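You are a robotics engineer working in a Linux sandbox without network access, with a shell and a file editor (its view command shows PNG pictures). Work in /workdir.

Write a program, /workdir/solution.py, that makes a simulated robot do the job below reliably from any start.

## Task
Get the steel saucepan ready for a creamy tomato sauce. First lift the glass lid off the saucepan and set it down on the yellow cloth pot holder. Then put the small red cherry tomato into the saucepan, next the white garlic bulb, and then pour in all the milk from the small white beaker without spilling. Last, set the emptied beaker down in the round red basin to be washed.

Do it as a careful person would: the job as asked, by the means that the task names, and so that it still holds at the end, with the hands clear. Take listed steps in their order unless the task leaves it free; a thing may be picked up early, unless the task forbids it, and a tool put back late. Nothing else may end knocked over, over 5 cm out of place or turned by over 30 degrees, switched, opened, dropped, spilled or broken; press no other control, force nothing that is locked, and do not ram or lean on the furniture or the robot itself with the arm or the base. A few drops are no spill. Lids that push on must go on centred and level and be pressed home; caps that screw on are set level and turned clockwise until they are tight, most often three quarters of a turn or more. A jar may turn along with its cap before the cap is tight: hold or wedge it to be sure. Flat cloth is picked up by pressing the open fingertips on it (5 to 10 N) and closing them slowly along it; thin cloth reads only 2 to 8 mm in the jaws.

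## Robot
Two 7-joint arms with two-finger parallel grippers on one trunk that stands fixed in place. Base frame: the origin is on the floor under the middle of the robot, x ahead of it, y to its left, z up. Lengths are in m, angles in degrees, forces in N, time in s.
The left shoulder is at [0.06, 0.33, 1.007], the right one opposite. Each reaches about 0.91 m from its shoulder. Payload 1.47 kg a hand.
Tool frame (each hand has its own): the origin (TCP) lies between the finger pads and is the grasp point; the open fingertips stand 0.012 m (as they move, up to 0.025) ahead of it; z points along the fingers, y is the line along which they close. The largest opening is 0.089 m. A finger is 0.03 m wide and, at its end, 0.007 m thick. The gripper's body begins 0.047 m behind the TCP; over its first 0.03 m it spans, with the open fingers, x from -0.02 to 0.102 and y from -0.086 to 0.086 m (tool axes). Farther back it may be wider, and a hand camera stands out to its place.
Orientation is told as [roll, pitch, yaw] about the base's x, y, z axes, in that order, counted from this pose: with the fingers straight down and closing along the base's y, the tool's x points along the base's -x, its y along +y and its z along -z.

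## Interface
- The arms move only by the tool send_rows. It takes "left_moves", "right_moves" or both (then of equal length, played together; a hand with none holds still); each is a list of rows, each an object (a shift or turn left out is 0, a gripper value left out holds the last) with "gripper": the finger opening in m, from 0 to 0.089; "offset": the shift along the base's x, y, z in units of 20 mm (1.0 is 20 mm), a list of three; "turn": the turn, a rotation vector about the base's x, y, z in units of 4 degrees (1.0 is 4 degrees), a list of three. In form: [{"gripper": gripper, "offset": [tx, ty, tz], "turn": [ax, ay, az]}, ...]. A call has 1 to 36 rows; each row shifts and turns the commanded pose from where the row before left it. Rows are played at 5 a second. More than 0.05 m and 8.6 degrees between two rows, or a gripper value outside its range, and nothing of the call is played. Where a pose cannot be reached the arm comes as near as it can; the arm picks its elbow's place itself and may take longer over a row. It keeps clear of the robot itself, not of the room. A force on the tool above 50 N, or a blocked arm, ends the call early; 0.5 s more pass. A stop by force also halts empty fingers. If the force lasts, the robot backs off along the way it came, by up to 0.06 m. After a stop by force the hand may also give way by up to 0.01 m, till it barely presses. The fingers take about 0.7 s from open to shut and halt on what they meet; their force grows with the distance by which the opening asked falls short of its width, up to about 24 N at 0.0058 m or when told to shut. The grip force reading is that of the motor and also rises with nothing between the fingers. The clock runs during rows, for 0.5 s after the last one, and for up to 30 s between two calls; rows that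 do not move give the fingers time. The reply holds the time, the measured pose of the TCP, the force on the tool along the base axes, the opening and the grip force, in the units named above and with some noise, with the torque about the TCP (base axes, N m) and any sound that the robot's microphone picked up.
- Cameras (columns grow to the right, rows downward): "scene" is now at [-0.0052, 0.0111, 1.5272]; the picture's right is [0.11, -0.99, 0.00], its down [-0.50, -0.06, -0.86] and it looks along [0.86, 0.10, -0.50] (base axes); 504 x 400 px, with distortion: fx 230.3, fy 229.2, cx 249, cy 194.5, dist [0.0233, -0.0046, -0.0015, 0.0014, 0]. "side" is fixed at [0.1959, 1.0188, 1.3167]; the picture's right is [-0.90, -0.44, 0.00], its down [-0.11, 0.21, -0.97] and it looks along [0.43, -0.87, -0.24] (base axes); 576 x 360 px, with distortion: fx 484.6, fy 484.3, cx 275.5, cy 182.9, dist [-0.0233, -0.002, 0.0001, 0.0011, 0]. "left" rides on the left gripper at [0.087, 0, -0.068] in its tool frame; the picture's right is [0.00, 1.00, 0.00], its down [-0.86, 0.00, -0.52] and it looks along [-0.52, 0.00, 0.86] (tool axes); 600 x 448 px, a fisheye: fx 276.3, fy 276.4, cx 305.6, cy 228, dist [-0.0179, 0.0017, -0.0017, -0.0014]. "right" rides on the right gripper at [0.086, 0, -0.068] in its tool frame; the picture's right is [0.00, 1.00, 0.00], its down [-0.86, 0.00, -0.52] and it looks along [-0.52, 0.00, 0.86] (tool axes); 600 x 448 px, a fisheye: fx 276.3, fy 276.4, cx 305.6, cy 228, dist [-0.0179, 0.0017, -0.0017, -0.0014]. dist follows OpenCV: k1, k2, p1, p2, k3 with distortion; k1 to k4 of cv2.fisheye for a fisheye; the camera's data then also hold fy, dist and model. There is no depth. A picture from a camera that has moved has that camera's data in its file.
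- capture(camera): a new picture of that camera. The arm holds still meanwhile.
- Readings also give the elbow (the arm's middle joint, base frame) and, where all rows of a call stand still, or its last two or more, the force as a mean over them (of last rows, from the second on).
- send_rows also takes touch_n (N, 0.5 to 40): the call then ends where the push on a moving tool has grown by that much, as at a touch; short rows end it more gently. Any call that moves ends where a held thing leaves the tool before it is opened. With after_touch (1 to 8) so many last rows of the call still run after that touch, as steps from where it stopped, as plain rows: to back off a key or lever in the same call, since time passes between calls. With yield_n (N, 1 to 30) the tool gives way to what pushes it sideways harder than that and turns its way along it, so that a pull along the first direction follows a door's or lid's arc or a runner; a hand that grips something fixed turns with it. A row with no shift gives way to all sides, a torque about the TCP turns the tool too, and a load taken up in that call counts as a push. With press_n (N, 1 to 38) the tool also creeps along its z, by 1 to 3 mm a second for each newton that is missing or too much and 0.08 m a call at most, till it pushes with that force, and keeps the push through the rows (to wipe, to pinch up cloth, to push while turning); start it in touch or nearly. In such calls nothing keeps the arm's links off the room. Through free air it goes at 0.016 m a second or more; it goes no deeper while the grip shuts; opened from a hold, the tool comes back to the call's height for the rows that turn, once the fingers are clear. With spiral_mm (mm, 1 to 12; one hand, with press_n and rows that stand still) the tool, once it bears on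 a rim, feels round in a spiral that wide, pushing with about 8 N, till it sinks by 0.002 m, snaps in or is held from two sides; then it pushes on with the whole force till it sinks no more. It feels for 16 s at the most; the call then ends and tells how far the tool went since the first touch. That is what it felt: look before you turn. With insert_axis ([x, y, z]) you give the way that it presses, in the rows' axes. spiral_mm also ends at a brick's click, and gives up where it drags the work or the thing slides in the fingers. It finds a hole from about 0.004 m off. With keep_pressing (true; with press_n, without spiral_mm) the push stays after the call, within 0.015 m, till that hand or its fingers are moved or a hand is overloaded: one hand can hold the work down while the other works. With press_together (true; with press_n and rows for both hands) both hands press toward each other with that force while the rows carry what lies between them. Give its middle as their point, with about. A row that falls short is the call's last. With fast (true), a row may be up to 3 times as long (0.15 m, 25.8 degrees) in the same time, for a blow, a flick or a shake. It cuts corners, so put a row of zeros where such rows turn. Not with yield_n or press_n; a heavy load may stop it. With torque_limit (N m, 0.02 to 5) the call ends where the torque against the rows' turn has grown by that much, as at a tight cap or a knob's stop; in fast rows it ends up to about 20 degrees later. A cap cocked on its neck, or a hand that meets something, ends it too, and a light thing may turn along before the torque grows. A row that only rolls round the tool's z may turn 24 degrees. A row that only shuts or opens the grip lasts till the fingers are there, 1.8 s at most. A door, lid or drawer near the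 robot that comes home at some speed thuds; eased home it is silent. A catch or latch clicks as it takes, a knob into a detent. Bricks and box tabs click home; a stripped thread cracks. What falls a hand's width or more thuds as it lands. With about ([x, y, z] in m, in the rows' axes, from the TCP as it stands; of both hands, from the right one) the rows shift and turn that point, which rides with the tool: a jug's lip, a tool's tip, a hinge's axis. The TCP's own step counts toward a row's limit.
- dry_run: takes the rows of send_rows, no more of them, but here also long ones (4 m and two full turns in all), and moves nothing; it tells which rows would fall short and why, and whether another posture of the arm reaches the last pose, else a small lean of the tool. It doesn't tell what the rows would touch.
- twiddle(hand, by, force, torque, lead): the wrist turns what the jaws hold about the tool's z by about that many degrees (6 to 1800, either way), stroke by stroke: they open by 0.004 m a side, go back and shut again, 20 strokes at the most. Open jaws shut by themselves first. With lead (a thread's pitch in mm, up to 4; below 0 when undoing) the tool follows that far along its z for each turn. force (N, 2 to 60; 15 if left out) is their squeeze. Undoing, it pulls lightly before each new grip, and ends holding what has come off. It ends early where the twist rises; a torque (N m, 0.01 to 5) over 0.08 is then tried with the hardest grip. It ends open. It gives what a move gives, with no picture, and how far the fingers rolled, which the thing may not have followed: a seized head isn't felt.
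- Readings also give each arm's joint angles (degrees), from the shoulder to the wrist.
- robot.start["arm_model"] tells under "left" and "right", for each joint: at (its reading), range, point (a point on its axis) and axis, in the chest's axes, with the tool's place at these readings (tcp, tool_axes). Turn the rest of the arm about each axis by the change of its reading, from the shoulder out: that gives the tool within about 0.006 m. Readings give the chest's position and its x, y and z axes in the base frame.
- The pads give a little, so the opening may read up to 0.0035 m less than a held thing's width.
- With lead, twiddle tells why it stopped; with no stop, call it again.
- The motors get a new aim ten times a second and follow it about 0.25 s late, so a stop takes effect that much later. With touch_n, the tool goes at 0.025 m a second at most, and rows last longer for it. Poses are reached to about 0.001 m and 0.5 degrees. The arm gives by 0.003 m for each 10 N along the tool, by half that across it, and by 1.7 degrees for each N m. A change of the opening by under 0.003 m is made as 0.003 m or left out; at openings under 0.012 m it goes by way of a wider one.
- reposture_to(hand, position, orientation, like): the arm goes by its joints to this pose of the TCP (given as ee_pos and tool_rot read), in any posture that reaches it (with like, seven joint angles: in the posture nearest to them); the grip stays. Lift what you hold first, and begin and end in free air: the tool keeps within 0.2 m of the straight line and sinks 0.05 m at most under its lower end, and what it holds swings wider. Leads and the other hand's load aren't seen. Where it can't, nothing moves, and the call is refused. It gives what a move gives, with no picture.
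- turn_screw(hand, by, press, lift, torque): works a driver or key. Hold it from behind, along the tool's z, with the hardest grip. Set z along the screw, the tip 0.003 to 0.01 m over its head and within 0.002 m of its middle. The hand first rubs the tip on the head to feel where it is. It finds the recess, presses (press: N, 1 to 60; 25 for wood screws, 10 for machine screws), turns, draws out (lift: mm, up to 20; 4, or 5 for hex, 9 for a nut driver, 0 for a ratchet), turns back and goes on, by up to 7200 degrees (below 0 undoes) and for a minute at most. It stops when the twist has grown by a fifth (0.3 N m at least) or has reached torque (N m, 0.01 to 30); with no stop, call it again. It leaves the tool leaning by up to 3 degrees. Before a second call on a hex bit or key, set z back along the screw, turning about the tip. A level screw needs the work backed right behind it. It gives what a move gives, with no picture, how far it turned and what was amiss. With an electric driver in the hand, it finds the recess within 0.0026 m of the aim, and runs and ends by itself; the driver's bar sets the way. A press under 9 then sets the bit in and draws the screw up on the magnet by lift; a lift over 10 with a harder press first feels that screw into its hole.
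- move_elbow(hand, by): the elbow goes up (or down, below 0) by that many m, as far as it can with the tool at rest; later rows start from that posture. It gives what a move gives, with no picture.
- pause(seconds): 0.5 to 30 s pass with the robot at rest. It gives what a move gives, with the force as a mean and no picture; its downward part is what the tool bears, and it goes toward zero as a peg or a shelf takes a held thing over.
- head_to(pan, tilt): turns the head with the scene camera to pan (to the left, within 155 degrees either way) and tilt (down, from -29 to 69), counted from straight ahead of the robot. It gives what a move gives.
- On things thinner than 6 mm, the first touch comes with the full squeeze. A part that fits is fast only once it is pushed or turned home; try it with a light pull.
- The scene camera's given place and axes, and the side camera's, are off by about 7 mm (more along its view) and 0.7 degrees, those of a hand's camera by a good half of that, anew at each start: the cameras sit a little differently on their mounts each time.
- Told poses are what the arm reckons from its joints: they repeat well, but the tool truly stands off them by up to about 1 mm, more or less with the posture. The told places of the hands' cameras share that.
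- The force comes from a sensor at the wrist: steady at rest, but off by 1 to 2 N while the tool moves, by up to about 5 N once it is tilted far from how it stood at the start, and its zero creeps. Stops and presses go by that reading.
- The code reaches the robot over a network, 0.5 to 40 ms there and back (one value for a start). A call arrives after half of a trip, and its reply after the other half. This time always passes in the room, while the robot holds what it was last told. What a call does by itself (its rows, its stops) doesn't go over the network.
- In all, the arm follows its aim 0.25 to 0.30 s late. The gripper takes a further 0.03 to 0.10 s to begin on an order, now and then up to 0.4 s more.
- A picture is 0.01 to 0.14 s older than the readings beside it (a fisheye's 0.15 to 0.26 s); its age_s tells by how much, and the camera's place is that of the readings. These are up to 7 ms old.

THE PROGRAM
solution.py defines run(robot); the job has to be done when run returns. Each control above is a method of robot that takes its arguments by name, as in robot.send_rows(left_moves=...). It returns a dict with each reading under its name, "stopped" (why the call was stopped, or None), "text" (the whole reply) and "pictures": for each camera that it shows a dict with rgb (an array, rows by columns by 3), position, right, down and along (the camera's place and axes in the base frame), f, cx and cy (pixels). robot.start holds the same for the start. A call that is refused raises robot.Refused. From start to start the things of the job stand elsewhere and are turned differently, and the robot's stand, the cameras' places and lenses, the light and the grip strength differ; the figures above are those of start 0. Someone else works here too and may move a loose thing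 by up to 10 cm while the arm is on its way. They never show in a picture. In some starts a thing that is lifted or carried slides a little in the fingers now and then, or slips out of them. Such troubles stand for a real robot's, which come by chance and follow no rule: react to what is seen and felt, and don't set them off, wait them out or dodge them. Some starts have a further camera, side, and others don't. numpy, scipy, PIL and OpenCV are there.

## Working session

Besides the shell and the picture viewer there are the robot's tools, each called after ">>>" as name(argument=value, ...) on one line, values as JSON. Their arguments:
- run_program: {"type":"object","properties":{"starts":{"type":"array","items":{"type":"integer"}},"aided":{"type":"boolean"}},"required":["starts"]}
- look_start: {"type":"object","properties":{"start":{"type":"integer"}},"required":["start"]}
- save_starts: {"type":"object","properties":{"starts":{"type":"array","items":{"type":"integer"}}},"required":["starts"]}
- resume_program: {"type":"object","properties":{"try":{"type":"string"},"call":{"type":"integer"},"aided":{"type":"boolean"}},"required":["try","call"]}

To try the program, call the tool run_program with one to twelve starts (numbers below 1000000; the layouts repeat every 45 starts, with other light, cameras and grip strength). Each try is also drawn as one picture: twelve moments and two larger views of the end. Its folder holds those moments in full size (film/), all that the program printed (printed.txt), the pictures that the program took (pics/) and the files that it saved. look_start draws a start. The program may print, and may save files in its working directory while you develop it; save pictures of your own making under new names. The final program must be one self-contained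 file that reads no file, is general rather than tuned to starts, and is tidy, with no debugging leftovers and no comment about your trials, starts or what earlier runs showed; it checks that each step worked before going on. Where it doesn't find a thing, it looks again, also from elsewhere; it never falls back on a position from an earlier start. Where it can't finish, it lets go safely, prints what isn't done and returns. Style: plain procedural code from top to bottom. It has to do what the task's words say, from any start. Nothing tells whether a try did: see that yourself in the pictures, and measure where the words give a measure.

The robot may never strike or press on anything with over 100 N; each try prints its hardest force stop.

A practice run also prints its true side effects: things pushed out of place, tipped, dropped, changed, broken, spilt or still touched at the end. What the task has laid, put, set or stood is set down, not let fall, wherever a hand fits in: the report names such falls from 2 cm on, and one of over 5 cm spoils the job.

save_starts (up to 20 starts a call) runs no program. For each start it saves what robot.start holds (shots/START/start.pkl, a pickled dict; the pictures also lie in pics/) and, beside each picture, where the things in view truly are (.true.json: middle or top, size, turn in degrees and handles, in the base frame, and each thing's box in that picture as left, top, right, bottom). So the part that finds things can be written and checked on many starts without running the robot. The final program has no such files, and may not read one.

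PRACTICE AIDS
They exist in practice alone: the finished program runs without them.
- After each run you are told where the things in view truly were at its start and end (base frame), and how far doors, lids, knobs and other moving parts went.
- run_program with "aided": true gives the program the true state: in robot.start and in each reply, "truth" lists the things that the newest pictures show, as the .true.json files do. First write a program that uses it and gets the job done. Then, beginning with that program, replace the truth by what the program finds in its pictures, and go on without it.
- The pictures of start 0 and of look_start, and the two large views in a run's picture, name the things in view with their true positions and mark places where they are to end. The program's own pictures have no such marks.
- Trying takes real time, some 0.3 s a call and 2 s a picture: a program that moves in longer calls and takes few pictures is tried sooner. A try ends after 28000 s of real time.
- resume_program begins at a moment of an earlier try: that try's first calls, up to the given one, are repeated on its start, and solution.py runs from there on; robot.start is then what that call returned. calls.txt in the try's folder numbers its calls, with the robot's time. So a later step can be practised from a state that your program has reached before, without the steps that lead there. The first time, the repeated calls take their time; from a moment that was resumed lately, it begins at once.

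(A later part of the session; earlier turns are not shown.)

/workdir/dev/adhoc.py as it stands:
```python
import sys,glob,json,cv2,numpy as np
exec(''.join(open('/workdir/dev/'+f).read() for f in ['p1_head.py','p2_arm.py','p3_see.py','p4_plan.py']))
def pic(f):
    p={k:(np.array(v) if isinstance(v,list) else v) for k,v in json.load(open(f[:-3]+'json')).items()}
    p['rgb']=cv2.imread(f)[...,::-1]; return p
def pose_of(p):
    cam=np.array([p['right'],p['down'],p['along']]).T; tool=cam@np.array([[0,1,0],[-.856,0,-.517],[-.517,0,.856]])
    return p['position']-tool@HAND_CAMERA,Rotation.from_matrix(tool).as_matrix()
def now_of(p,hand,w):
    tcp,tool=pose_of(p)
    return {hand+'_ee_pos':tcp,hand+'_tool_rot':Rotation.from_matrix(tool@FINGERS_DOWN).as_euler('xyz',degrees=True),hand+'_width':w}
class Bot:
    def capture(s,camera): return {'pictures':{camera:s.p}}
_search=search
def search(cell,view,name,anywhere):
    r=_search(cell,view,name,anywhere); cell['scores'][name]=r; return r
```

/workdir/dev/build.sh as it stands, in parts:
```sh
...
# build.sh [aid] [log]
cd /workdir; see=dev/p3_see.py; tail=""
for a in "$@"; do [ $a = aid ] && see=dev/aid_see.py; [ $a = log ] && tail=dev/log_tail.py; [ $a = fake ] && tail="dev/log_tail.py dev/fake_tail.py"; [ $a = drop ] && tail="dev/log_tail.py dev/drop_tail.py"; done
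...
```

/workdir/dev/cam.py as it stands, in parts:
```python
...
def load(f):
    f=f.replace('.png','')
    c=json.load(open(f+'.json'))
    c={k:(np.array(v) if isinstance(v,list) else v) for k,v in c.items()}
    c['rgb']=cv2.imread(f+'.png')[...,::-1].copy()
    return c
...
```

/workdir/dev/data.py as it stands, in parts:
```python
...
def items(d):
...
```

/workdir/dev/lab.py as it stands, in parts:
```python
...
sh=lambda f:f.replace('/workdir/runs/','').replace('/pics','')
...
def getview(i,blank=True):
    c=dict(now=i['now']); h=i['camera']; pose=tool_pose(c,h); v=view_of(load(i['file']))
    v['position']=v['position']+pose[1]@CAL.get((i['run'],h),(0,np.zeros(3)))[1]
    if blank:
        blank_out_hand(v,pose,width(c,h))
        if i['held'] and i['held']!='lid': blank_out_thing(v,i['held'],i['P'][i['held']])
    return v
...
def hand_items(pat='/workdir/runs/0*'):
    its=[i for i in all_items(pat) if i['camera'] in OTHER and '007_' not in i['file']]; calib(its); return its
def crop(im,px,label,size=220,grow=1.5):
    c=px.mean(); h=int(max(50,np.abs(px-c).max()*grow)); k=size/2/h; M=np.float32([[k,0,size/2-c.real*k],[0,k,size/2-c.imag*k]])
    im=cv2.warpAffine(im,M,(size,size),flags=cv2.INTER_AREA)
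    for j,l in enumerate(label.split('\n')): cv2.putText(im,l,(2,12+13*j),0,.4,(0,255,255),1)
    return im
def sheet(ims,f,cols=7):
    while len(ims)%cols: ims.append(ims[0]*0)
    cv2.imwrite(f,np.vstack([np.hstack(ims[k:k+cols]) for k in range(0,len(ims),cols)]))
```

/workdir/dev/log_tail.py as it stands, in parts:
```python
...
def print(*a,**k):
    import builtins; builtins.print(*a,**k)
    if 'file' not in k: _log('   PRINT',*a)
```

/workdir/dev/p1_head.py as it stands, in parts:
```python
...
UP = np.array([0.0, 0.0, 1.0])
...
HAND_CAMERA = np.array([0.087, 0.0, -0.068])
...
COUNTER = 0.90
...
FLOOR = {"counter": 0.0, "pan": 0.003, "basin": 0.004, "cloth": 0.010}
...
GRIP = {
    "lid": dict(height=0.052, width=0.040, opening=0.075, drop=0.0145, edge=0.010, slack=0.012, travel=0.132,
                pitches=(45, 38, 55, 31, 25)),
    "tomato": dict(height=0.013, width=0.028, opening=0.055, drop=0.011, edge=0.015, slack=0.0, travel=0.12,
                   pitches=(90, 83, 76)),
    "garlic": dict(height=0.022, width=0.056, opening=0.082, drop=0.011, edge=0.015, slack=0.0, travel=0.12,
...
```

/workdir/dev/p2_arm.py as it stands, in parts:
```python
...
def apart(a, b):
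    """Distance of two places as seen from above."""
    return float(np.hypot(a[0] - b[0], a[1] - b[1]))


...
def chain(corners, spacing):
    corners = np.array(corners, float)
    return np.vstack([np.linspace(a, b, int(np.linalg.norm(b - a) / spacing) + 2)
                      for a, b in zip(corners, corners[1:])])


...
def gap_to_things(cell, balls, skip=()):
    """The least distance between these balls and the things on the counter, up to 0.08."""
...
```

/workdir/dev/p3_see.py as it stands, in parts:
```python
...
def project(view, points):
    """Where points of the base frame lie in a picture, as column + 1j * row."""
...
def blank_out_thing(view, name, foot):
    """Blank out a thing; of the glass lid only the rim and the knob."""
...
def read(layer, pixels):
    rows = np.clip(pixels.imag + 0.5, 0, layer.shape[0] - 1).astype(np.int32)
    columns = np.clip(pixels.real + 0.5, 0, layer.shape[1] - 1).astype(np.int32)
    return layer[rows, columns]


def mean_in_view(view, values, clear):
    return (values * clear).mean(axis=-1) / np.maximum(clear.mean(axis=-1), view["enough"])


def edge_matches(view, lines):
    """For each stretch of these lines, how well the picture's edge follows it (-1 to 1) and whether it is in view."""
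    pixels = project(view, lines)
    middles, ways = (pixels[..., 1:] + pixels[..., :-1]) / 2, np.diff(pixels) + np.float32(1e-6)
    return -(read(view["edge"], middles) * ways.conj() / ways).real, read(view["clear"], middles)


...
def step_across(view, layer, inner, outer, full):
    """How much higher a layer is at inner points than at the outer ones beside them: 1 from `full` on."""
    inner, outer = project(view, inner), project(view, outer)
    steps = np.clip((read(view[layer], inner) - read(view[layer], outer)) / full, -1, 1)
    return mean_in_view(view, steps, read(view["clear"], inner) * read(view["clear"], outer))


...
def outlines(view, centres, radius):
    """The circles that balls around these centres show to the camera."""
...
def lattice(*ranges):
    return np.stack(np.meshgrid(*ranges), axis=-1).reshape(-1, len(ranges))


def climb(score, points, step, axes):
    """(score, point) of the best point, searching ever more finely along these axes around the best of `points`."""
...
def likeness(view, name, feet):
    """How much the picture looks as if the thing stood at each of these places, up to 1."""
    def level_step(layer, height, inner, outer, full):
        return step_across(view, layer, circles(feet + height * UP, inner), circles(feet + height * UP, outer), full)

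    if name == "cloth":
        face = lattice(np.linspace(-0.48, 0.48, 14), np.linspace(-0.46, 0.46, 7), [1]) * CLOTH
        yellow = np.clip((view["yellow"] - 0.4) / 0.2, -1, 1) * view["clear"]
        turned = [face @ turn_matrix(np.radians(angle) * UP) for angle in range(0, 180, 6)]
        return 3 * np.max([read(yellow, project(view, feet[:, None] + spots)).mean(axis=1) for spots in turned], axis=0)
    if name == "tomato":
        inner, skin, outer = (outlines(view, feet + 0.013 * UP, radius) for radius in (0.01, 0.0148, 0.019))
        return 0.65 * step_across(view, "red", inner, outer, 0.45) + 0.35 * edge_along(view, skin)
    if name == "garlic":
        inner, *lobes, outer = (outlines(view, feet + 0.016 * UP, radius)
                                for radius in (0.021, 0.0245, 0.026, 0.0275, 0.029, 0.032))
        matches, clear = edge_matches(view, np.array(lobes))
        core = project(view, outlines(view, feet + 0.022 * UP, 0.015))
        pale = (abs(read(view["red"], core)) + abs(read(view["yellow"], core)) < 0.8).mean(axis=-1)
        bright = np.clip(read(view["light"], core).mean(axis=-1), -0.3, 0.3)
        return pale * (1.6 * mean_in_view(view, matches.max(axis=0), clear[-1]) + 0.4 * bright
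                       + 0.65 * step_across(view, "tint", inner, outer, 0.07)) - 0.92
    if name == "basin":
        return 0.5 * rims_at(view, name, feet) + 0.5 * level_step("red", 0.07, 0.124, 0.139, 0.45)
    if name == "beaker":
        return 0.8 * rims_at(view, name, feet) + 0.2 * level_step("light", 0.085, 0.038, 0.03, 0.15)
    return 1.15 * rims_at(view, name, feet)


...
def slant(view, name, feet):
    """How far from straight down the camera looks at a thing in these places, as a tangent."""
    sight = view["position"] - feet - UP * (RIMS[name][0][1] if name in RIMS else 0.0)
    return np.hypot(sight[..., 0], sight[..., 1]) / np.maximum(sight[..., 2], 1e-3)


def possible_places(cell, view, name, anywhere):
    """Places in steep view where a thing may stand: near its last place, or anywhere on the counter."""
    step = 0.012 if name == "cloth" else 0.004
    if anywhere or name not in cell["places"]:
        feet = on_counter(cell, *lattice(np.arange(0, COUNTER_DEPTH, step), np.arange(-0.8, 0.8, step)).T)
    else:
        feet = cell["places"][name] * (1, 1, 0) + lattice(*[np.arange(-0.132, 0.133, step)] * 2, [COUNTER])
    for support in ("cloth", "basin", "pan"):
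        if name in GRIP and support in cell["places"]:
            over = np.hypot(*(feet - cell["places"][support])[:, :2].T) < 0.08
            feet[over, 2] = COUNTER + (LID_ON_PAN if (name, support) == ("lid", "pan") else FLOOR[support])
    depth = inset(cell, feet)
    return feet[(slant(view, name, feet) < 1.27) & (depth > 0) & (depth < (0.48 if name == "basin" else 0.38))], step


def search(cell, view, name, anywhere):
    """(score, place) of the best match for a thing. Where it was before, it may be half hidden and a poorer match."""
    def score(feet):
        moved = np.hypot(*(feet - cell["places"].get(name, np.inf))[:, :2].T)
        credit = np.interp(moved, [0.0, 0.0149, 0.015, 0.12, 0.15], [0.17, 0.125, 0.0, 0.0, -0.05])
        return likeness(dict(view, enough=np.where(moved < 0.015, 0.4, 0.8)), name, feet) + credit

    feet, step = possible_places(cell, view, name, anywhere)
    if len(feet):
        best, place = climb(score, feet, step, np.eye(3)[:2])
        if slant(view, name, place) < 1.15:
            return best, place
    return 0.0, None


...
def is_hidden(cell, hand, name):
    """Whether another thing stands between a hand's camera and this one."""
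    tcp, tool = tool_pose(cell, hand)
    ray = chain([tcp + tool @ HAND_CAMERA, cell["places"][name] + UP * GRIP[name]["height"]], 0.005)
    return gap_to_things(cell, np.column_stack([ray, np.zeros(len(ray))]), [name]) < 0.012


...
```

```bash
cd /workdir && cat > /tmp/b.py <<'EOF'
import sys; sys.path.insert(0,'/workdir/dev')
from lab import *
its=hand_items()
G=[i for i in its if not i['held']=='garlic' and apart(i['P']['garlic'],i['P']['pan'])<.07 and 'garlic' in i['listed']]
print(len(its),len(G))
out=[];rows=[]
for i in G:
    v=getview(i); p=i['P']['garlic']*(1,1,0)+UP*.903
    sl=slant(v,'garlic',p)
    if sl>.75: continue
    feet=p+lattice(*[np.arange(-.006,.0061,.002)]*2,[0]); l=likeness(dict(v,enough=.4),'garlic',feet); f=feet[l.argmax()][None]
    inner,outer=(outlines(v,f+.016*UP,r) for r in (.021,.032))
    st=[np.median(read(v[k],project(v,inner))-read(v[k],project(v,outer))) for k in ('light','red','yellow','tint')]
    rows.append((l.max(),sl,*st,i['held'] or '',sh(i['file'])))
    out.append((l.max(),crop(cv2.imread(i['file']),project(v,outer),'%.2f sl %.2f %s\n%s'%(l.max(),sl,i['held'] or '',sh(i['file'])[:16]),180,2.5)))
for r in sorted(rows): print('%.2f sl %.2f  light %.2f red %.3f yel %.3f tint %.3f %s %s'%r)
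sheet([c for _,c in sorted(out,key=lambda a:a[0])][:70],'/tmp/m1.png',10)
EOF
python3 /tmp/b.py
```

```text
1587 458
-1.04 sl 0.68  light 0.01 red -0.000 yel -0.005 tint 0.013 beaker 011_start72/129_right.png
-1.04 sl 0.69  light -0.02 red 0.001 yel 0.003 tint -0.002 beaker 014_start72/173_right.png
-1.04 sl 0.69  light -0.09 red -0.002 yel -0.002 tint 0.007 beaker 015_start60/195_left.png
-1.04 sl 0.69  light -0.02 red -0.009 yel -0.005 tint 0.015 beaker 015_start45/188_left.png
-1.04 sl 0.71  light -0.02 red 0.002 yel -0.004 tint 0.006 beaker 015_start57/165_left.png
-1.04 sl 0.73  light 0.00 red -0.001 yel -0.008 tint 0.005 beaker 017_start61/235_right.png
-1.02 sl 0.34  light -0.17 red -0.002 yel 0.001 tint -0.009 beaker 017_start64/226_right.png
-1.02 sl 0.31  light -0.08 red -0.005 yel 0.005 tint -0.009 beaker 013_start41/132_right.png
-1.02 sl 0.33  light -0.07 red 0.005 yel -0.001 tint 0.009 beaker 014_start63/158_left.png
-1.02 sl 0.35  light -0.21 red 0.002 yel -0.001 tint 0.003 beaker 019_start4506/158_right.png
-1.01 sl 0.32  light -0.12 red 0.006 yel 0.001 tint 0.007 beaker 015_start45/190_left.png
-1.01 sl 0.26  light -0.02 red 0.003 yel 0.006 tint -0.004 beaker 014_start47/157_right.png
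-1.01 sl 0.33  light -0.11 red -0.005 yel -0.004 tint -0.002 beaker 014_start52/158_right.png
-1.01 sl 0.29  light -0.02 red 0.002 yel 0.002 tint 0.002 beaker 017_start57/195_left.png
-1.00 sl 0.34  light -0.03 red -0.001 yel -0.003 tint 0.000 beaker 014_start72/159_right.png
-1.00 sl 0.28  light -0.08 red -0.002 yel 0.010 tint -0.006 beaker 017_start66/230_left.png
-1.00 sl 0.31  light -0.04 red 0.004 yel 0.001 tint 0.001 beaker 014_start50/135_right.png
-0.99 sl 0.34  light -0.04 red 0.000 yel 0.005 tint -0.004 beaker 011_start1/141_left.png
-0.99 sl 0.30  light -0.14 red 0.004 yel 0.004 tint -0.004 beaker 014_start81/129_left.png
-0.99 sl 0.33  light -0.25 red 0.003 yel 0.002 tint -0.002 beaker 017_start62/233_left.png
-0.99 sl 0.27  light 0.00 red 0.002 yel 0.001 tint 0.004 beaker 015_start46/196_left.png
-0.98 sl 0.29  light -0.05 red 0.009 yel -0.001 tint 0.012 beaker 015_start56/175_right.png
-0.98 sl 0.32  light -0.33 red 0.003 yel 0.004 tint -0.008 beaker 014_start89/136_left.png
-0.98 sl 0.33  light -0.20 red 0.002 yel 0.009 tint -0.016 beaker 015_start53/168_left.png
-0.98 sl 0.32  light -0.02 red -0.000 yel -0.001 tint 0.001 beaker 014_start67/189_right.png
-0.98 sl 0.34  light -0.16 red -0.003 yel 0.005 tint -0.012 beaker 015_start86/141_left.png
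-0.98 sl 0.32  light -0.32 red 0.001 yel 0.004 tint -0.008 beaker 013_start14/134_left.png
-0.98 sl 0.36  light -0.22 red 0.003 yel 0.002 tint -0.006 beaker 011_start43/141_left.png
-0.97 sl 0.32  light -0.20 red 0.000 yel 0.001 tint 0.001 beaker 013_start84/156_right.png
-0.97 sl 0.30  light -0.06 red -0.006 yel 0.003 tint -0.009 beaker 014_start86/132_right.png
-0.96 sl 0.35  light -0.16 red -0.002 yel 0.010 tint -0.012 beaker 017_start61/223_right.png
-0.95 sl 0.35  light -0.05 red -0.003 yel -0.001 tint -0.001 beaker 011_start29/174_right.png
-0.93 sl 0.36  light -0.11 red -0.001 yel 0.007 tint -0.009 beaker 011_start71/108_left.png
-0.93 sl 0.37  light -0.01 red -0.005 yel -0.004 tint 0.002 beaker 011_start39/140_right.png
-0.90 sl 0.32  light -0.19 red 0.001 yel 0.005 tint -0.009 beaker 015_start48/166_left.png
-0.89 sl 0.18  light 0.02 red 0.001 yel 0.005 tint -0.002 beaker 015_start60/164_left.png
-0.88 sl 0.59  light 0.02 red -0.008 yel -0.004 tint -0.004 beaker 015_start54/181_left.png
-0.88 sl 0.33  light 0.07 red 0.000 yel -0.009 tint 0.007 beaker 017_start65/204_right.png
-0.87 sl 0.32  light -0.09 red -0.004 yel -0.002 tint -0.005 beaker 015_start55/206_left.png
-0.87 sl 0.37  light 0.11 red -0.004 yel -0.002 tint -0.000 beaker 011_start32/119_right.png
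-0.85 sl 0.69  light 0.00 red 0.000 yel -0.002 tint 0.001 beaker 017_start57/208_left.png
-0.84 sl 0.34  light 0.04 red 0.000 yel -0.005 tint 0.003 beaker 014_start78/160_right.png
-0.83 sl 0.25  light -0.25 red -0.001 yel 0.013 tint -0.015 beaker 015_start54/168_left.png
-0.80 sl 0.28  light -0.04 red -0.001 yel -0.000 tint 0.001 beaker 015_start60/197_left.png
-0.80 sl 0.30  light 0.00 red 0.002 yel -0.002 tint 0.003 beaker 015_start49/168_left.png
-0.80 sl 0.32  light -0.06 red 0.001 yel 0.002 tint -0.002 beaker 015_start57/167_left.png
-0.80 sl 0.32  light -0.05 red 0.000 yel 0.000 tint -0.001 beaker 013_start4/149_left.png
-0.80 sl 0.33  light -0.03 red 0.001 yel -0.001 tint 0.004 beaker 015_start45/192_left.png
-0.80 sl 0.63  light -0.00 red -0.001 yel -0.000 tint 0.000 beaker 015_start57/180_left.png
-0.78 sl 0.36  light 0.01 red 0.000 yel -0.005 tint 0.005 beaker 011_start72/115_right.png
-0.72 sl 0.32  light -0.01 red -0.003 yel -0.001 tint -0.000 beaker 013_start70/155_right.png
-0.42 sl 0.36  light 0.02 red -0.006 yel -0.006 tint -0.004 beaker 011_start51/139_left.png
-0.36 sl 0.32  light -0.22 red 0.000 yel -0.000 tint 0.002 beaker 014_start74/191_right.png
-0.35 sl 0.57  light -0.14 red 0.014 yel 0.005 tint 0.017 beaker 015_start54/214_right.png
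-0.33 sl 0.35  light 0.08 red -0.003 yel -0.000 tint -0.016 beaker 011_start70/140_right.png
-0.29 sl 0.36  light 0.08 red -0.005 yel -0.003 tint -0.007 beaker 011_start42/145_right.png
-0.28 sl 0.62  light -0.41 red 0.007 yel 0.043 tint -0.027 beaker 015_start49/166_left.png
-0.27 sl 0.33  light 0.14 red -0.000 yel -0.009 tint 0.007 beaker 013_start70/193_right.png
-0.25 sl 0.75  light 0.00 red 0.007 yel -0.015 tint 0.017  015_start54/190_left.png
-0.19 sl 0.44  light 0.07 red -0.006 yel -0.000 tint -0.004 beaker 015_start46/194_left.png
-0.18 sl 0.41  light 0.04 red -0.001 yel -0.001 tint 0.000 beaker 009_start22/159_right.png
-0.17 sl 0.35  light 0.14 red -0.002 yel -0.009 tint 0.007 beaker 011_start10/117_right.png
-0.11 sl 0.30  light -0.02 red -0.007 yel -0.005 tint -0.004 beaker 015_start59/144_left.png
-0.09 sl 0.58  light -0.44 red 0.035 yel 0.067 tint -0.034 beaker 014_start47/155_right.png
-0.04 sl 0.63  light -0.60 red 0.018 yel 0.042 tint -0.019 beaker 017_start61/221_right.png
-0.03 sl 0.40  light 0.08 red -0.002 yel -0.010 tint 0.009 beaker 019_start4506/167_right.png
-0.03 sl 0.64  light -0.20 red 0.018 yel 0.055 tint -0.014 beaker 014_start67/187_right.png
-0.01 sl 0.73  light -0.48 red 0.024 yel 0.050 tint -0.027 beaker 017_start64/224_right.png
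-0.01 sl 0.63  light -0.31 red 0.022 yel 0.051 tint -0.020 beaker 015_start53/166_left.png
0.01 sl 0.72  light -0.63 red 0.014 yel 0.038 tint -0.020 beaker 015_start46/192_left.png
0.01 sl 0.63  light 0.09 red 0.026 yel 0.039 tint -0.011 beaker 013_start4/147_left.png
0.02 sl 0.63  light -0.47 red 0.018 yel 0.024 tint -0.007 beaker 014_start72/157_right.png
0.02 sl 0.63  light -0.28 red 0.028 yel 0.051 tint -0.026 beaker 013_start84/154_right.png
0.03 sl 0.66  light -0.31 red 0.027 yel 0.043 tint -0.013 beaker 019_start4506/156_right.png
0.05 sl 0.71  light -0.27 red 0.013 yel 0.020 tint -0.014  014_start72/126_right.png
0.06 sl 0.65  light -0.41 red 0.035 yel 0.050 tint -0.009 beaker 017_start66/228_left.png
0.09 sl 0.69  light -0.49 red 0.019 yel 0.059 tint -0.025 beaker 015_start60/162_left.png
0.09 sl 0.68  light -0.39 red 0.026 yel 0.046 tint -0.018 beaker 013_start70/191_right.png
0.13 sl 0.63  light -0.52 red 0.029 yel 0.046 tint -0.021 beaker 017_start57/193_left.png
0.13 sl 0.33  light 0.05 red 0.001 yel -0.001 tint -0.001 beaker 011_start41/116_right.png
0.13 sl 0.67  light -0.23 red 0.028 yel 0.047 tint -0.019 beaker 013_start70/153_right.png
0.13 sl 0.65  light -0.23 red 0.027 yel 0.042 tint -0.012 beaker 014_start52/155_right.png
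0.15 sl 0.39  light -0.06 red 0.030 yel 0.041 tint -0.012  011_start72/096_right.png
0.16 sl 0.61  light -0.37 red 0.024 yel 0.034 tint -0.017 beaker 017_start65/202_right.png
0.16 sl 0.40  light -0.32 red 0.034 yel 0.046 tint -0.017  014_start72/122_right.png
0.17 sl 0.72  light -0.45 red 0.012 yel 0.011 tint -0.009 beaker 014_start81/127_left.png
0.17 sl 0.60  light -0.23 red 0.026 yel 0.033 tint -0.011 beaker 014_start78/158_right.png
0.20 sl 0.61  light -0.27 red 0.038 yel 0.034 tint -0.007 beaker 014_start63/156_left.png
0.22 sl 0.36  light 0.17 red -0.008 yel -0.018 tint 0.008 beaker 009_start14/114_left.png
0.29 sl 0.66  light -0.62 red 0.034 yel 0.041 tint -0.004 beaker 015_start54/166_left.png
0.31 sl 0.35  light 0.21 red 0.000 yel -0.002 tint 0.003 beaker 009_start4/160_left.png
0.32 sl 0.68  light -0.43 red 0.034 yel 0.053 tint -0.021 beaker 014_start50/133_right.png
0.33 sl 0.69  light 0.05 red 0.029 yel -0.003 tint 0.032 beaker 015_start49/210_left.png
0.40 sl 0.31  light 0.08 red 0.025 yel 0.019 tint 0.008  015_start60/177_left.png
0.46 sl 0.14  light -0.03 red 0.016 yel -0.026 tint 0.049  015_start54/193_left.png
0.48 sl 0.44  light -0.15 red 0.040 yel 0.031 tint 0.002  015_start46/174_left.png
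0.51 sl 0.41  light 0.14 red 0.014 yel -0.024 tint 0.034  015_start53/193_left.png
0.54 sl 0.33  light 0.20 red 0.025 yel 0.013 tint 0.012  015_start57/147_left.png
0.55 sl 0.53  light 0.39 red 0.003 yel -0.025 tint 0.024  011_start41/128_right.png
0.62 sl 0.28  light 0.54 red 0.027 yel 0.011 tint 0.029  013_start70/133_left.png
0.62 sl 0.42  light -0.20 red 0.032 yel 0.022 tint 0.027  017_start57/175_left.png
0.62 sl 0.25  light 0.69 red 0.020 yel 0.001 tint 0.024  011_start70/119_left.png
0.62 sl 0.45  light -0.20 red 0.039 yel 0.027 tint 0.008  014_start47/134_left.png
0.62 sl 0.45  light -0.11 red 0.036 yel 0.003 tint 0.026  014_start67/166_left.png
0.62 sl 0.34  light 0.66 red 0.022 yel -0.002 tint 0.024  011_start39/118_left.png
0.63 sl 0.14  light 0.53 red 0.021 yel -0.002 tint 0.015  013_start70/171_left.png
0.64 sl 0.33  light 0.57 red 0.012 yel -0.033 tint 0.043  015_start86/165_left.png
0.65 sl 0.45  light -0.02 red 0.027 yel 0.007 tint 0.015  015_start49/148_left.png
0.65 sl 0.47  light -0.09 red 0.037 yel 0.023 tint -0.001  015_start54/148_left.png
0.67 sl 0.42  light 0.03 red 0.026 yel 0.024 tint 0.012  014_start50/111_left.png
0.68 sl 0.44  light -0.07 red 0.033 yel 0.022 tint 0.011  015_start60/144_left.png
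0.68 sl 0.33  light 0.40 red 0.034 yel -0.001 tint 0.042  017_start64/204_left.png
0.69 sl 0.27  light 0.61 red 0.025 yel -0.004 tint 0.029  019_start4506/136_left.png
0.70 sl 0.42  light 0.12 red 0.036 yel 0.020 tint 0.018  015_start56/146_left.png
0.70 sl 0.17  light 0.44 red 0.020 yel -0.019 tint 0.050  015_start59/171_left.png
0.71 sl 0.34  light 0.07 red 0.033 yel 0.008 tint 0.035  017_start65/182_left.png
0.72 sl 0.34  light 0.38 red 0.036 yel 0.017 tint 0.040  013_start41/109_left.png
0.73 sl 0.26  light 0.41 red 0.033 yel -0.003 tint 0.038  011_start43/122_left.png
0.74 sl 0.40  light -0.14 red 0.033 yel 0.019 tint 0.018  017_start66/210_left.png
0.75 sl 0.32  light 0.47 red 0.013 yel -0.043 tint 0.038  015_start48/192_left.png
0.75 sl 0.35  light 0.31 red 0.028 yel 0.005 tint 0.028  017_start61/201_left.png
0.75 sl 0.32  light 0.11 red 0.031 yel 0.004 tint 0.031  011_start32/097_left.png
0.76 sl 0.34  light 0.66 red 0.030 yel -0.009 tint 0.040  013_start84/132_left.png
0.76 sl 0.35  light 0.31 red 0.037 yel 0.001 tint 0.039  017_start62/213_left.png
0.77 sl 0.27  light 0.36 red 0.040 yel 0.006 tint 0.043  011_start51/120_left.png
0.77 sl 0.37  light 0.06 red 0.043 yel 0.020 tint 0.034  014_start78/137_left.png
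0.77 sl 0.34  light 0.38 red 0.039 yel 0.004 tint 0.032  014_start86/109_left.png
0.77 sl 0.42  light 0.30 red 0.048 yel -0.015 tint 0.046  014_start63/138_left.png
0.79 sl 0.38  light 0.38 red 0.038 yel 0.006 tint 0.044  009_start22/137_left.png
0.79 sl 0.33  light 0.20 red 0.036 yel 0.010 tint 0.030  011_start41/095_left.png
0.80 sl 0.28  light 0.40 red 0.040 yel -0.008 tint 0.048  015_start86/120_left.png
0.80 sl 0.41  light 0.21 red 0.035 yel 0.010 tint 0.035  015_start45/170_left.png
0.80 sl 0.43  light 0.31 red 0.041 yel 0.005 tint 0.042  014_start74/168_left.png
0.81 sl 0.39  light 0.27 red 0.040 yel -0.002 tint 0.038  014_start89/116_left.png
0.82 sl 0.39  light 0.18 red 0.041 yel 0.010 tint 0.039  009_start14/096_left.png
0.82 sl 0.38  light 0.56 red 0.027 yel -0.004 tint 0.036  011_start29/153_left.png
0.83 sl 0.38  light 0.26 red 0.042 yel -0.004 tint 0.035  011_start10/095_left.png
0.83 sl 0.41  light 0.17 red 0.041 yel 0.005 tint 0.042  015_start57/123_left.png
0.83 sl 0.41  light 0.09 red 0.043 yel 0.013 tint 0.042  015_start48/146_left.png
0.83 sl 0.41  light 0.28 red 0.034 yel 0.001 tint 0.036  014_start52/134_left.png
0.83 sl 0.44  light 0.19 red 0.039 yel 0.005 tint 0.029  013_start4/129_left.png
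0.84 sl 0.44  light 0.10 red 0.044 yel 0.001 tint 0.038  014_start81/108_left.png
0.85 sl 0.37  light 0.47 red 0.037 yel -0.004 tint 0.042  011_start71/090_left.png
0.88 sl 0.40  light 0.06 red 0.042 yel 0.014 tint 0.031  009_start4/142_left.png
0.88 sl 0.41  light 0.16 red 0.045 yel 0.010 tint 0.046  015_start53/148_left.png
0.91 sl 0.42  light -0.15 red 0.042 yel 0.018 tint 0.047  013_start14/114_left.png
0.91 sl 0.44  light 0.32 red 0.046 yel -0.005 tint 0.050  015_start55/181_left.png
0.92 sl 0.42  light -0.06 red 0.046 yel 0.020 tint 0.049  011_start1/122_left.png
0.93 sl 0.39  light 0.48 red 0.038 yel -0.010 tint 0.055  011_start42/123_left.png
0.96 sl 0.43  light 0.26 red 0.041 yel -0.010 tint 0.055  015_start59/124_left.png
1.06 sl 0.49  light 0.49 red 0.025 yel -0.044 tint 0.066  015_start49/194_left.png
```

View /tmp/m1.png

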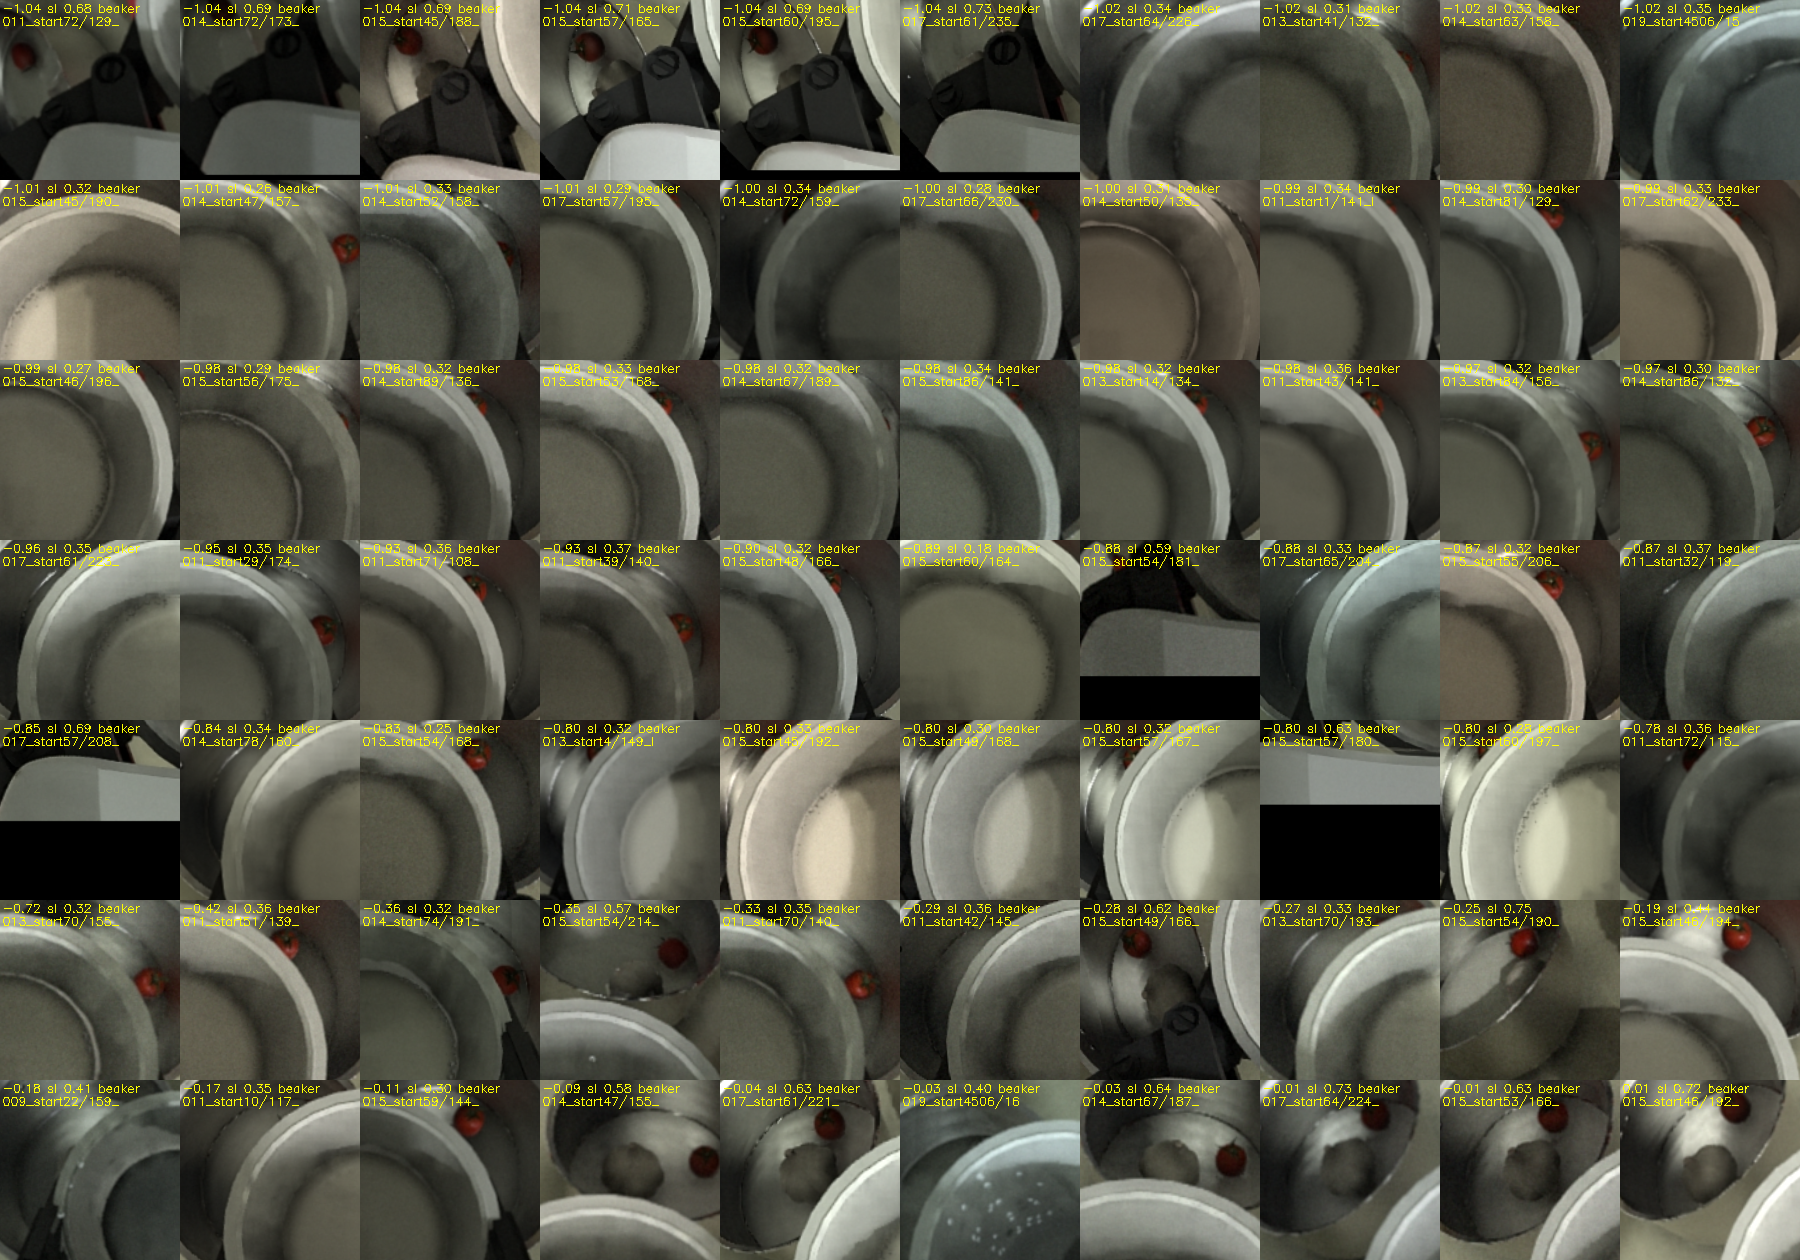

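```bash
cd /workdir && cat > /tmp/c.py <<'EOF'
import sys; sys.path.insert(0,'/workdir/dev')
from lab import *
its=hand_items()
def parts(view,feet):
    inner, *lobes, outer = (outlines(view, feet + 0.016 * UP, radius) for radius in (0.021, 0.0245, 0.026, 0.0275, 0.029, 0.032))
    matches, clear = edge_matches(view, np.array(lobes))
    core = project(view, outlines(view, feet + 0.022 * UP, 0.015))
    pale = (abs(read(view["red"], core)) + abs(read(view["yellow"], core)) < 0.8).mean(axis=-1)
    bright = np.clip(read(view["light"], core).mean(axis=-1), -0.3, 0.3)
    return np.c_[pale,mean_in_view(view, matches.max(axis=0), clear[-1]),bright,step_across(view,"tint",inner,outer,.07),step_across(view,"red",inner,outer,.03),step_across(view,"red",inner,outer,.045)].astype(np.float32)
D=[]
g=lattice(*[np.arange(-.078,.0781,.003)]*2,[0]); g=g[np.hypot(g[:,0],g[:,1])<.078]
for i in its:
    if i['held'] in('beaker','garlic'): continue
    v=None; pan=i['P']['pan']
    p=load(i['file']); 
    if slant(p,'garlic',pan)>1.0: continue
    v=getview(i); v['enough']=.8
    if read(v['clear'],project(v,pan[None]))[0]==0: continue
    if apart(i['P']['lid'],pan)<.05 and i['held']!='lid': blank_out_thing(v,'lid',i['P']['lid'])
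    if i['held']=='lid': blank_out_thing(v,'lid',i['P']['lid'])
    feet=pan*(1,1,0)+UP*.903+g
    at=feet+.022*UP; at=at+(v['position']-at)*((.995-at[:,2])/(v['position'][2]-at[:,2]))[:,None]
    vis=np.hypot(*(at-pan)[:,:2].T)<.081
    if not vis.any(): continue
    feet=feet[vis]
    D.append(dict(file=sh(i['file']),F=parts(v,feet),feet=feet,r=np.hypot(*(feet-pan)[:,:2].T),d=np.hypot(*(feet-i['P']['garlic'])[:,:2].T),sl=slant(v,'garlic',pan),held=i['held']))
pickle.dump(D,open('/tmp/gp.pkl','wb')); print(len(D))
EOF
time python3 /tmp/c.py
cat > /tmp/d.py <<'EOF'
import pickle,numpy as np
D=pickle.load(open('/tmp/gp.pkl','rb'))
def ev(label,f,rmax):
    P=[];N=[]
    for d in D:
        s=f(*d['F'].T); ok=d['r']<rmax
        if (d['d']<.006).any(): P.append((s[d['d']<.008].max(),d['sl'],d['file']))
        if (ok&(d['d']>.03)).any(): N.append((s[ok&(d['d']>.03)].max(),d['sl'],d['file']))
    P.sort();N.sort(reverse=True)
    print(label,rmax,'P',len(P),np.round([p[0] for p in P if p[1]<.55][:8],2),'med %.2f'%np.median([p[0] for p in P]),'N',len(N),np.round([p[0] for p in N[:8]],2)); return P,N
for r in (.078,.058):
    ev('old',lambda p,e,b,t,r3,r4:p*(1.6*e+.4*b+.65*t)-.92,r)
    ev('r3',lambda p,e,b,t,r3,r4:p*(1.6*e+.65*r3)-.92,r)
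    ev('r4',lambda p,e,b,t,r3,r4:p*(1.6*e+.65*r4)-.92,r)
    ev('r4b',lambda p,e,b,t,r3,r4:p*(1.6*e+.4*b+.65*r4)-.92,r)
    ev('r4b.8',lambda p,e,b,t,r3,r4:p*(1.6*e+.4*b+.8*r4)-.92,r)
    P,N=ev('r3b',lambda p,e,b,t,r3,r4:p*(1.6*e+.4*b+.65*r3)-.92,r)
print(P[:8],N[:8])
EOF
python3 /tmp/d.py
```

```text
462
old 0.078 P 96 [0.12 0.12 0.32 0.39 0.45 0.45 0.46 0.5 ] med 0.62 N 462 [0.54 0.51 0.49 0.46 0.44 0.44 0.42 0.41]
r3 0.078 P 96 [0.28 0.3  0.41 0.49 0.59 0.6  0.68 0.73] med 0.80 N 462 [0.67 0.63 0.54 0.54 0.51 0.49 0.48 0.47]
r4 0.078 P 96 [0.22 0.26 0.36 0.45 0.5  0.53 0.59 0.64] med 0.71 N 462 [0.64 0.61 0.53 0.49 0.48 0.47 0.46 0.42]
r4b 0.078 P 96 [0.24 0.32 0.38 0.53 0.59 0.6  0.64 0.67] med 0.79 N 462 [0.52 0.5  0.41 0.37 0.36 0.35 0.35 0.35]
r4b.8 0.078 P 96 [0.29 0.36 0.38 0.54 0.63 0.65 0.73 0.77] med 0.86 N 462 [0.63 0.6  0.49 0.49 0.47 0.44 0.44 0.39]
r3b 0.078 P 96 [0.29 0.38 0.42 0.57 0.67 0.68 0.75 0.78] med 0.88 N 462 [0.56 0.52 0.42 0.42 0.41 0.39 0.37 0.37]
old 0.058 P 96 [0.12 0.12 0.32 0.39 0.45 0.45 0.46 0.5 ] med 0.62 N 462 [0.54 0.51 0.49 0.46 0.44 0.44 0.41 0.4 ]
r3 0.058 P 96 [0.28 0.3  0.41 0.49 0.59 0.6  0.68 0.73] med 0.80 N 462 [0.67 0.54 0.37 0.32 0.3  0.29 0.29 0.28]
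r4 0.058 P 96 [0.22 0.26 0.36 0.45 0.5  0.53 0.59 0.64] med 0.71 N 462 [0.64 0.53 0.31 0.3  0.27 0.27 0.27 0.23]
r4b 0.058 P 96 [0.24 0.32 0.38 0.53 0.59 0.6  0.64 0.67] med 0.79 N 462 [0.52 0.41 0.35 0.34 0.34 0.33 0.32 0.28]
r4b.8 0.058 P 96 [0.29 0.36 0.38 0.54 0.63 0.65 0.73 0.77] med 0.86 N 462 [0.63 0.49 0.36 0.36 0.35 0.35 0.35 0.31]
r3b 0.058 P 96 [0.29 0.38 0.42 0.57 0.67 0.68 0.75 0.78] med 0.88 N 462 [0.56 0.42 0.37 0.36 0.36 0.36 0.35 0.29]
[(np.float32(-0.29532313), np.float64(0.9617261550303206), '011_start72/101_right.png'), (np.float32(-0.23261267), np.float64(0.8505654808831109), '015_start60/182_left.png'), (np.float32(-0.16347599), np.float64(0.9584740716368393), '015_start57/128_left.png'), (np.float32(-0.12696832), np.float64(0.9529603270909177), '017_start57/180_left.png'), (np.float32(-0.09289628), np.float64(0.9423095988315482), '015_start60/173_left.png'), (np.float32(-0.06093204), np.float64(0.8884899758713682), '009_start4/147_left.png'), (np.float32(-0.049978316), np.float64(0.9618918228538385), '014_start72/144_right.png'), (np.float32(-0.016312182), np.float64(0.8402215504757687), '015_start49/153_left.png')] [(np.float32(0.55590147), np.float64(0.6580488922143934), '015_start56/115_right.png'), (np.float32(0.41701394), np.float64(0.759751050512016), '015_start55/187_left.png'), (np.float32(0.3652075), np.float64(0.496863029737194), '013_start70/077_right.png'), (np.float32(0.3635419), np.float64(0.9887373444912488), '017_start61/208_right.png'), (np.float32(0.36236054), np.float64(0.9624768375592625), '017_start65/189_right.png'), (np.float32(0.35696667), np.float64(0.9170469224575953), '013_start70/165_right.png'), (np.float32(0.3538652), np.float64(0.9554278395713116), '014_start81/113_left.png'), (np.float32(0.29398984), np.float64(0.9584740716368393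), '015_start57/128_left.png')]
real	1m35.200s
user	1m30.949s
sys	0m3.531s
```

```bash
cd /workdir && cat >> /tmp/d.py <<'EOF'
print()
for r in (.078,):
    ev('r3b0',lambda p,e,b,t,r3,r4:p*(1.6*e+.4*np.maximum(b,0)+.65*r3)-.92,r)
    P,N=ev('r35b0',lambda p,e,b,t,r3,r4:p*(1.6*e+.4*np.maximum(b,0)+.325*(r3+r4))-.92,r)
print([p for p in P if p[1]<.55][:6],N[:4])
EOF
python3 /tmp/d.py | tail -3; nproc
```

```text
r3b0 0.078 P 96 [0.38 0.41 0.42 0.57 0.67 0.68 0.76 0.78] med 0.88 N 462 [0.67 0.63 0.54 0.54 0.51 0.49 0.48 0.47]
r35b0 0.078 P 96 [0.35 0.39 0.4  0.55 0.63 0.64 0.71 0.74] med 0.84 N 462 [0.65 0.62 0.53 0.51 0.5  0.48 0.46 0.44]
[(np.float32(0.350282), np.float64(0.3355156003558075), '015_start53/193_left.png'), (np.float32(0.38702494), np.float64(0.22507576787751135), '015_start54/193_left.png'), (np.float32(0.39558715), np.float64(0.35683876854749985), '011_start41/128_right.png'), (np.float32(0.5475349), np.float64(0.21218992117954963), '015_start86/165_left.png'), (np.float32(0.63129634), np.float64(0.12911223682182865), '015_start59/171_left.png'), (np.float32(0.6384471), np.float64(0.34781246705469443), '015_start48/192_left.png')] [(np.float32(0.65447146), np.float64(0.6580488922143934), '015_start56/115_right.png'), (np.float32(0.61984664), np.float64(0.3355156003558075), '015_start53/193_left.png'), (np.float32(0.5339661), np.float64(0.759751050512016), '015_start55/187_left.png'), (np.float32(0.5145491), np.float64(0.3213653990709491), '015_start53/118_left.png')]
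2
```

```bash
cd /workdir && python3 - <<'EOF'
p='dev/p3_see.py'; s=open(p).read()
old='''        return pale * (1.6 * mean_in_view(view, matches.max(axis=0), clear[-1]) + 0.4 * bright
                       + 0.65 * step_across(view, "tint", inner, outer, 0.07)) - 0.92
'''
new='''        on_steel = np.isclose(feet[:, 2], COUNTER + FLOOR["pan"])
        hue = np.where(on_steel, step_across(view, "red", inner, outer, 0.03),
                       step_across(view, "tint", inner, outer, 0.07))
        return pale * (1.6 * mean_in_view(view, matches.max(axis=0), clear[-1]) + 0.4 * bright + 0.65 * hue) - 0.92
'''
assert old in s; s=s.replace(old,new)
old='''def possible_places(cell, view, name, anywhere):'''
new='''def sight_gap(cell, eye, name, place):
    """How closely the line of sight to a thing in this place passes the other things."""
    ray = chain([eye, place + UP * GRIP[name]["height"]], 0.003)
    return gap_to_things(cell, np.column_stack([ray, np.zeros(len(ray))]), [name])


def possible_places(cell, view, name, anywhere):'''
assert old in s; s=s.replace(old,new)
old='''        if slant(view, name, place) < 1.15:
'''
new='''        behind_another = name in ("tomato", "garlic") and sight_gap(cell, view["position"], name, place) < 0
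        if slant(view, name, place) < 1.15 and not behind_another:
'''
assert old in s; s=s.replace(old,new)
old='''    ray = chain([tcp + tool @ HAND_CAMERA, cell["places"][name] + UP * GRIP[name]["height"]], 0.005)
    return gap_to_things(cell, np.column_stack([ray, np.zeros(len(ray))]), [name]) < 0.012
'''
new='''    return sight_gap(cell, tcp + tool @ HAND_CAMERA, name, cell["places"][name]) < 0.012
'''
assert old in s; s=s.replace(old,new)
open(p,'w').write(s)
EOF
python3 /tmp/a.py
cat > /tmp/e.py <<'EOF'
import sys; sys.path.insert(0,'/workdir/dev')
from lab import *
its=[i for i in hand_items() if not i['held']][int(sys.argv[1])::2]
R=[]
for i in its:
    v=getview(i); P={n:p.copy() for n,p in i['P'].items()}
    for n in ('lid','beaker'):
        if slant(v,n,P[n])<1.15: blank_out_thing(v,n,P[n])
    for n in ('garlic',):
        cell=dict(inward=i['inward'],edge=i['edge'],places={k:p for k,p in P.items() if k!=n})
        feet,step=possible_places(cell,v,n,True)
        feet=feet[np.hypot(*(feet-P[n])[:,:2].T)>.04]
        if not len(feet): continue
        s,q=climb(lambda f:likeness(dict(v,enough=.8),n,f),feet,step,np.eye(3)[:2])
        R.append(dict(n=n,s=s,q=q,sl=slant(v,n,q),gap=sight_gap(cell,v['position'],n,q),file=i['file'],px=project(v,outlines(v,q[None]+.016*UP,.028)),truegap=sight_gap(cell,v['position'],n,P[n]),truesl=slant(v,n,P[n]),trues=likeness(dict(v,enough=.8),n,P[n]*(1,1,0)+lattice(*[np.arange(-.004,.0041,.002)]*2,[.9])).max(),inpan=apart(P[n],P['pan'])<.08))
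pickle.dump(R,open('/tmp/fa%s.pkl'%sys.argv[1],'wb'))
EOF
export OMP_NUM_THREADS=1 OPENBLAS_NUM_THREADS=1; time (python3 /tmp/e.py 0 & (sleep 20; python3 /tmp/e.py 1); wait)
```

```text
010_left basin* 0.90 [ 0.5  -0.57  0.9 ] | pan* 0.85 [ 0.637 -0.323  0.9  ] | lid* 0.87 [ 0.633 -0.325  0.986] | beaker* 0.80 [ 0.445 -0.36   0.9  ] | tomato* 0.91 [ 0.181 -0.605  0.9  ] | garlic* 0.93 [ 0.363 -0.405  0.9  ]
018_right basin* 1.12 [ 0.5   -0.571  0.9  ] | cloth* 2.95 [ 0.297 -0.719  0.9  ] | beaker* 0.83 [ 0.442 -0.362  0.9  ] | tomato* 1.13 [ 0.181 -0.608  0.9  ] | garlic* 1.33 [ 0.36  -0.402  0.9  ]
052_right lid* 1.24 [ 0.298 -0.719  0.91 ] | cloth* 1.62 [ 0.299 -0.722  0.9  ] | garlic* 1.17 [ 0.363 -0.412  0.9  ]
080_right pan* 0.95 [ 0.638 -0.325  0.9  ] | tomato* 1.11 [ 0.688 -0.322  0.903]
107_right basin 0.12 [ 0.634 -0.435  0.9  ] | pan* 0.99 [ 0.637 -0.324  0.9  ] | tomato* 1.09 [ 0.686 -0.322  0.903] | garlic* 0.97 [ 0.634 -0.322  0.903]
117_left pan* 0.94 [ 0.637 -0.322  0.9  ] | beaker* 0.95 [ 0.445 -0.36   0.9  ] | tomato* 1.09 [ 0.686 -0.324  0.903] | garlic* 0.84 [ 0.628 -0.325  0.903]
121_left basin* 1.11 [ 0.5  -0.57  0.9 ] | pan* 1.03 [ 0.632 -0.325  0.9  ] | beaker* 1.03 [ 0.444 -0.36   0.9  ] | tomato* 1.07 [ 0.685 -0.323  0.903]
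0.7862867879867553 [ 0.633 -0.322  0.903]
0.6302609014511108 [ 0.629 -0.326  0.903]
0.22297056198120113 [ 0.631 -0.326  0.903]
real	6m23.625s
user	10m24.122s
sys	0m59.275s
```

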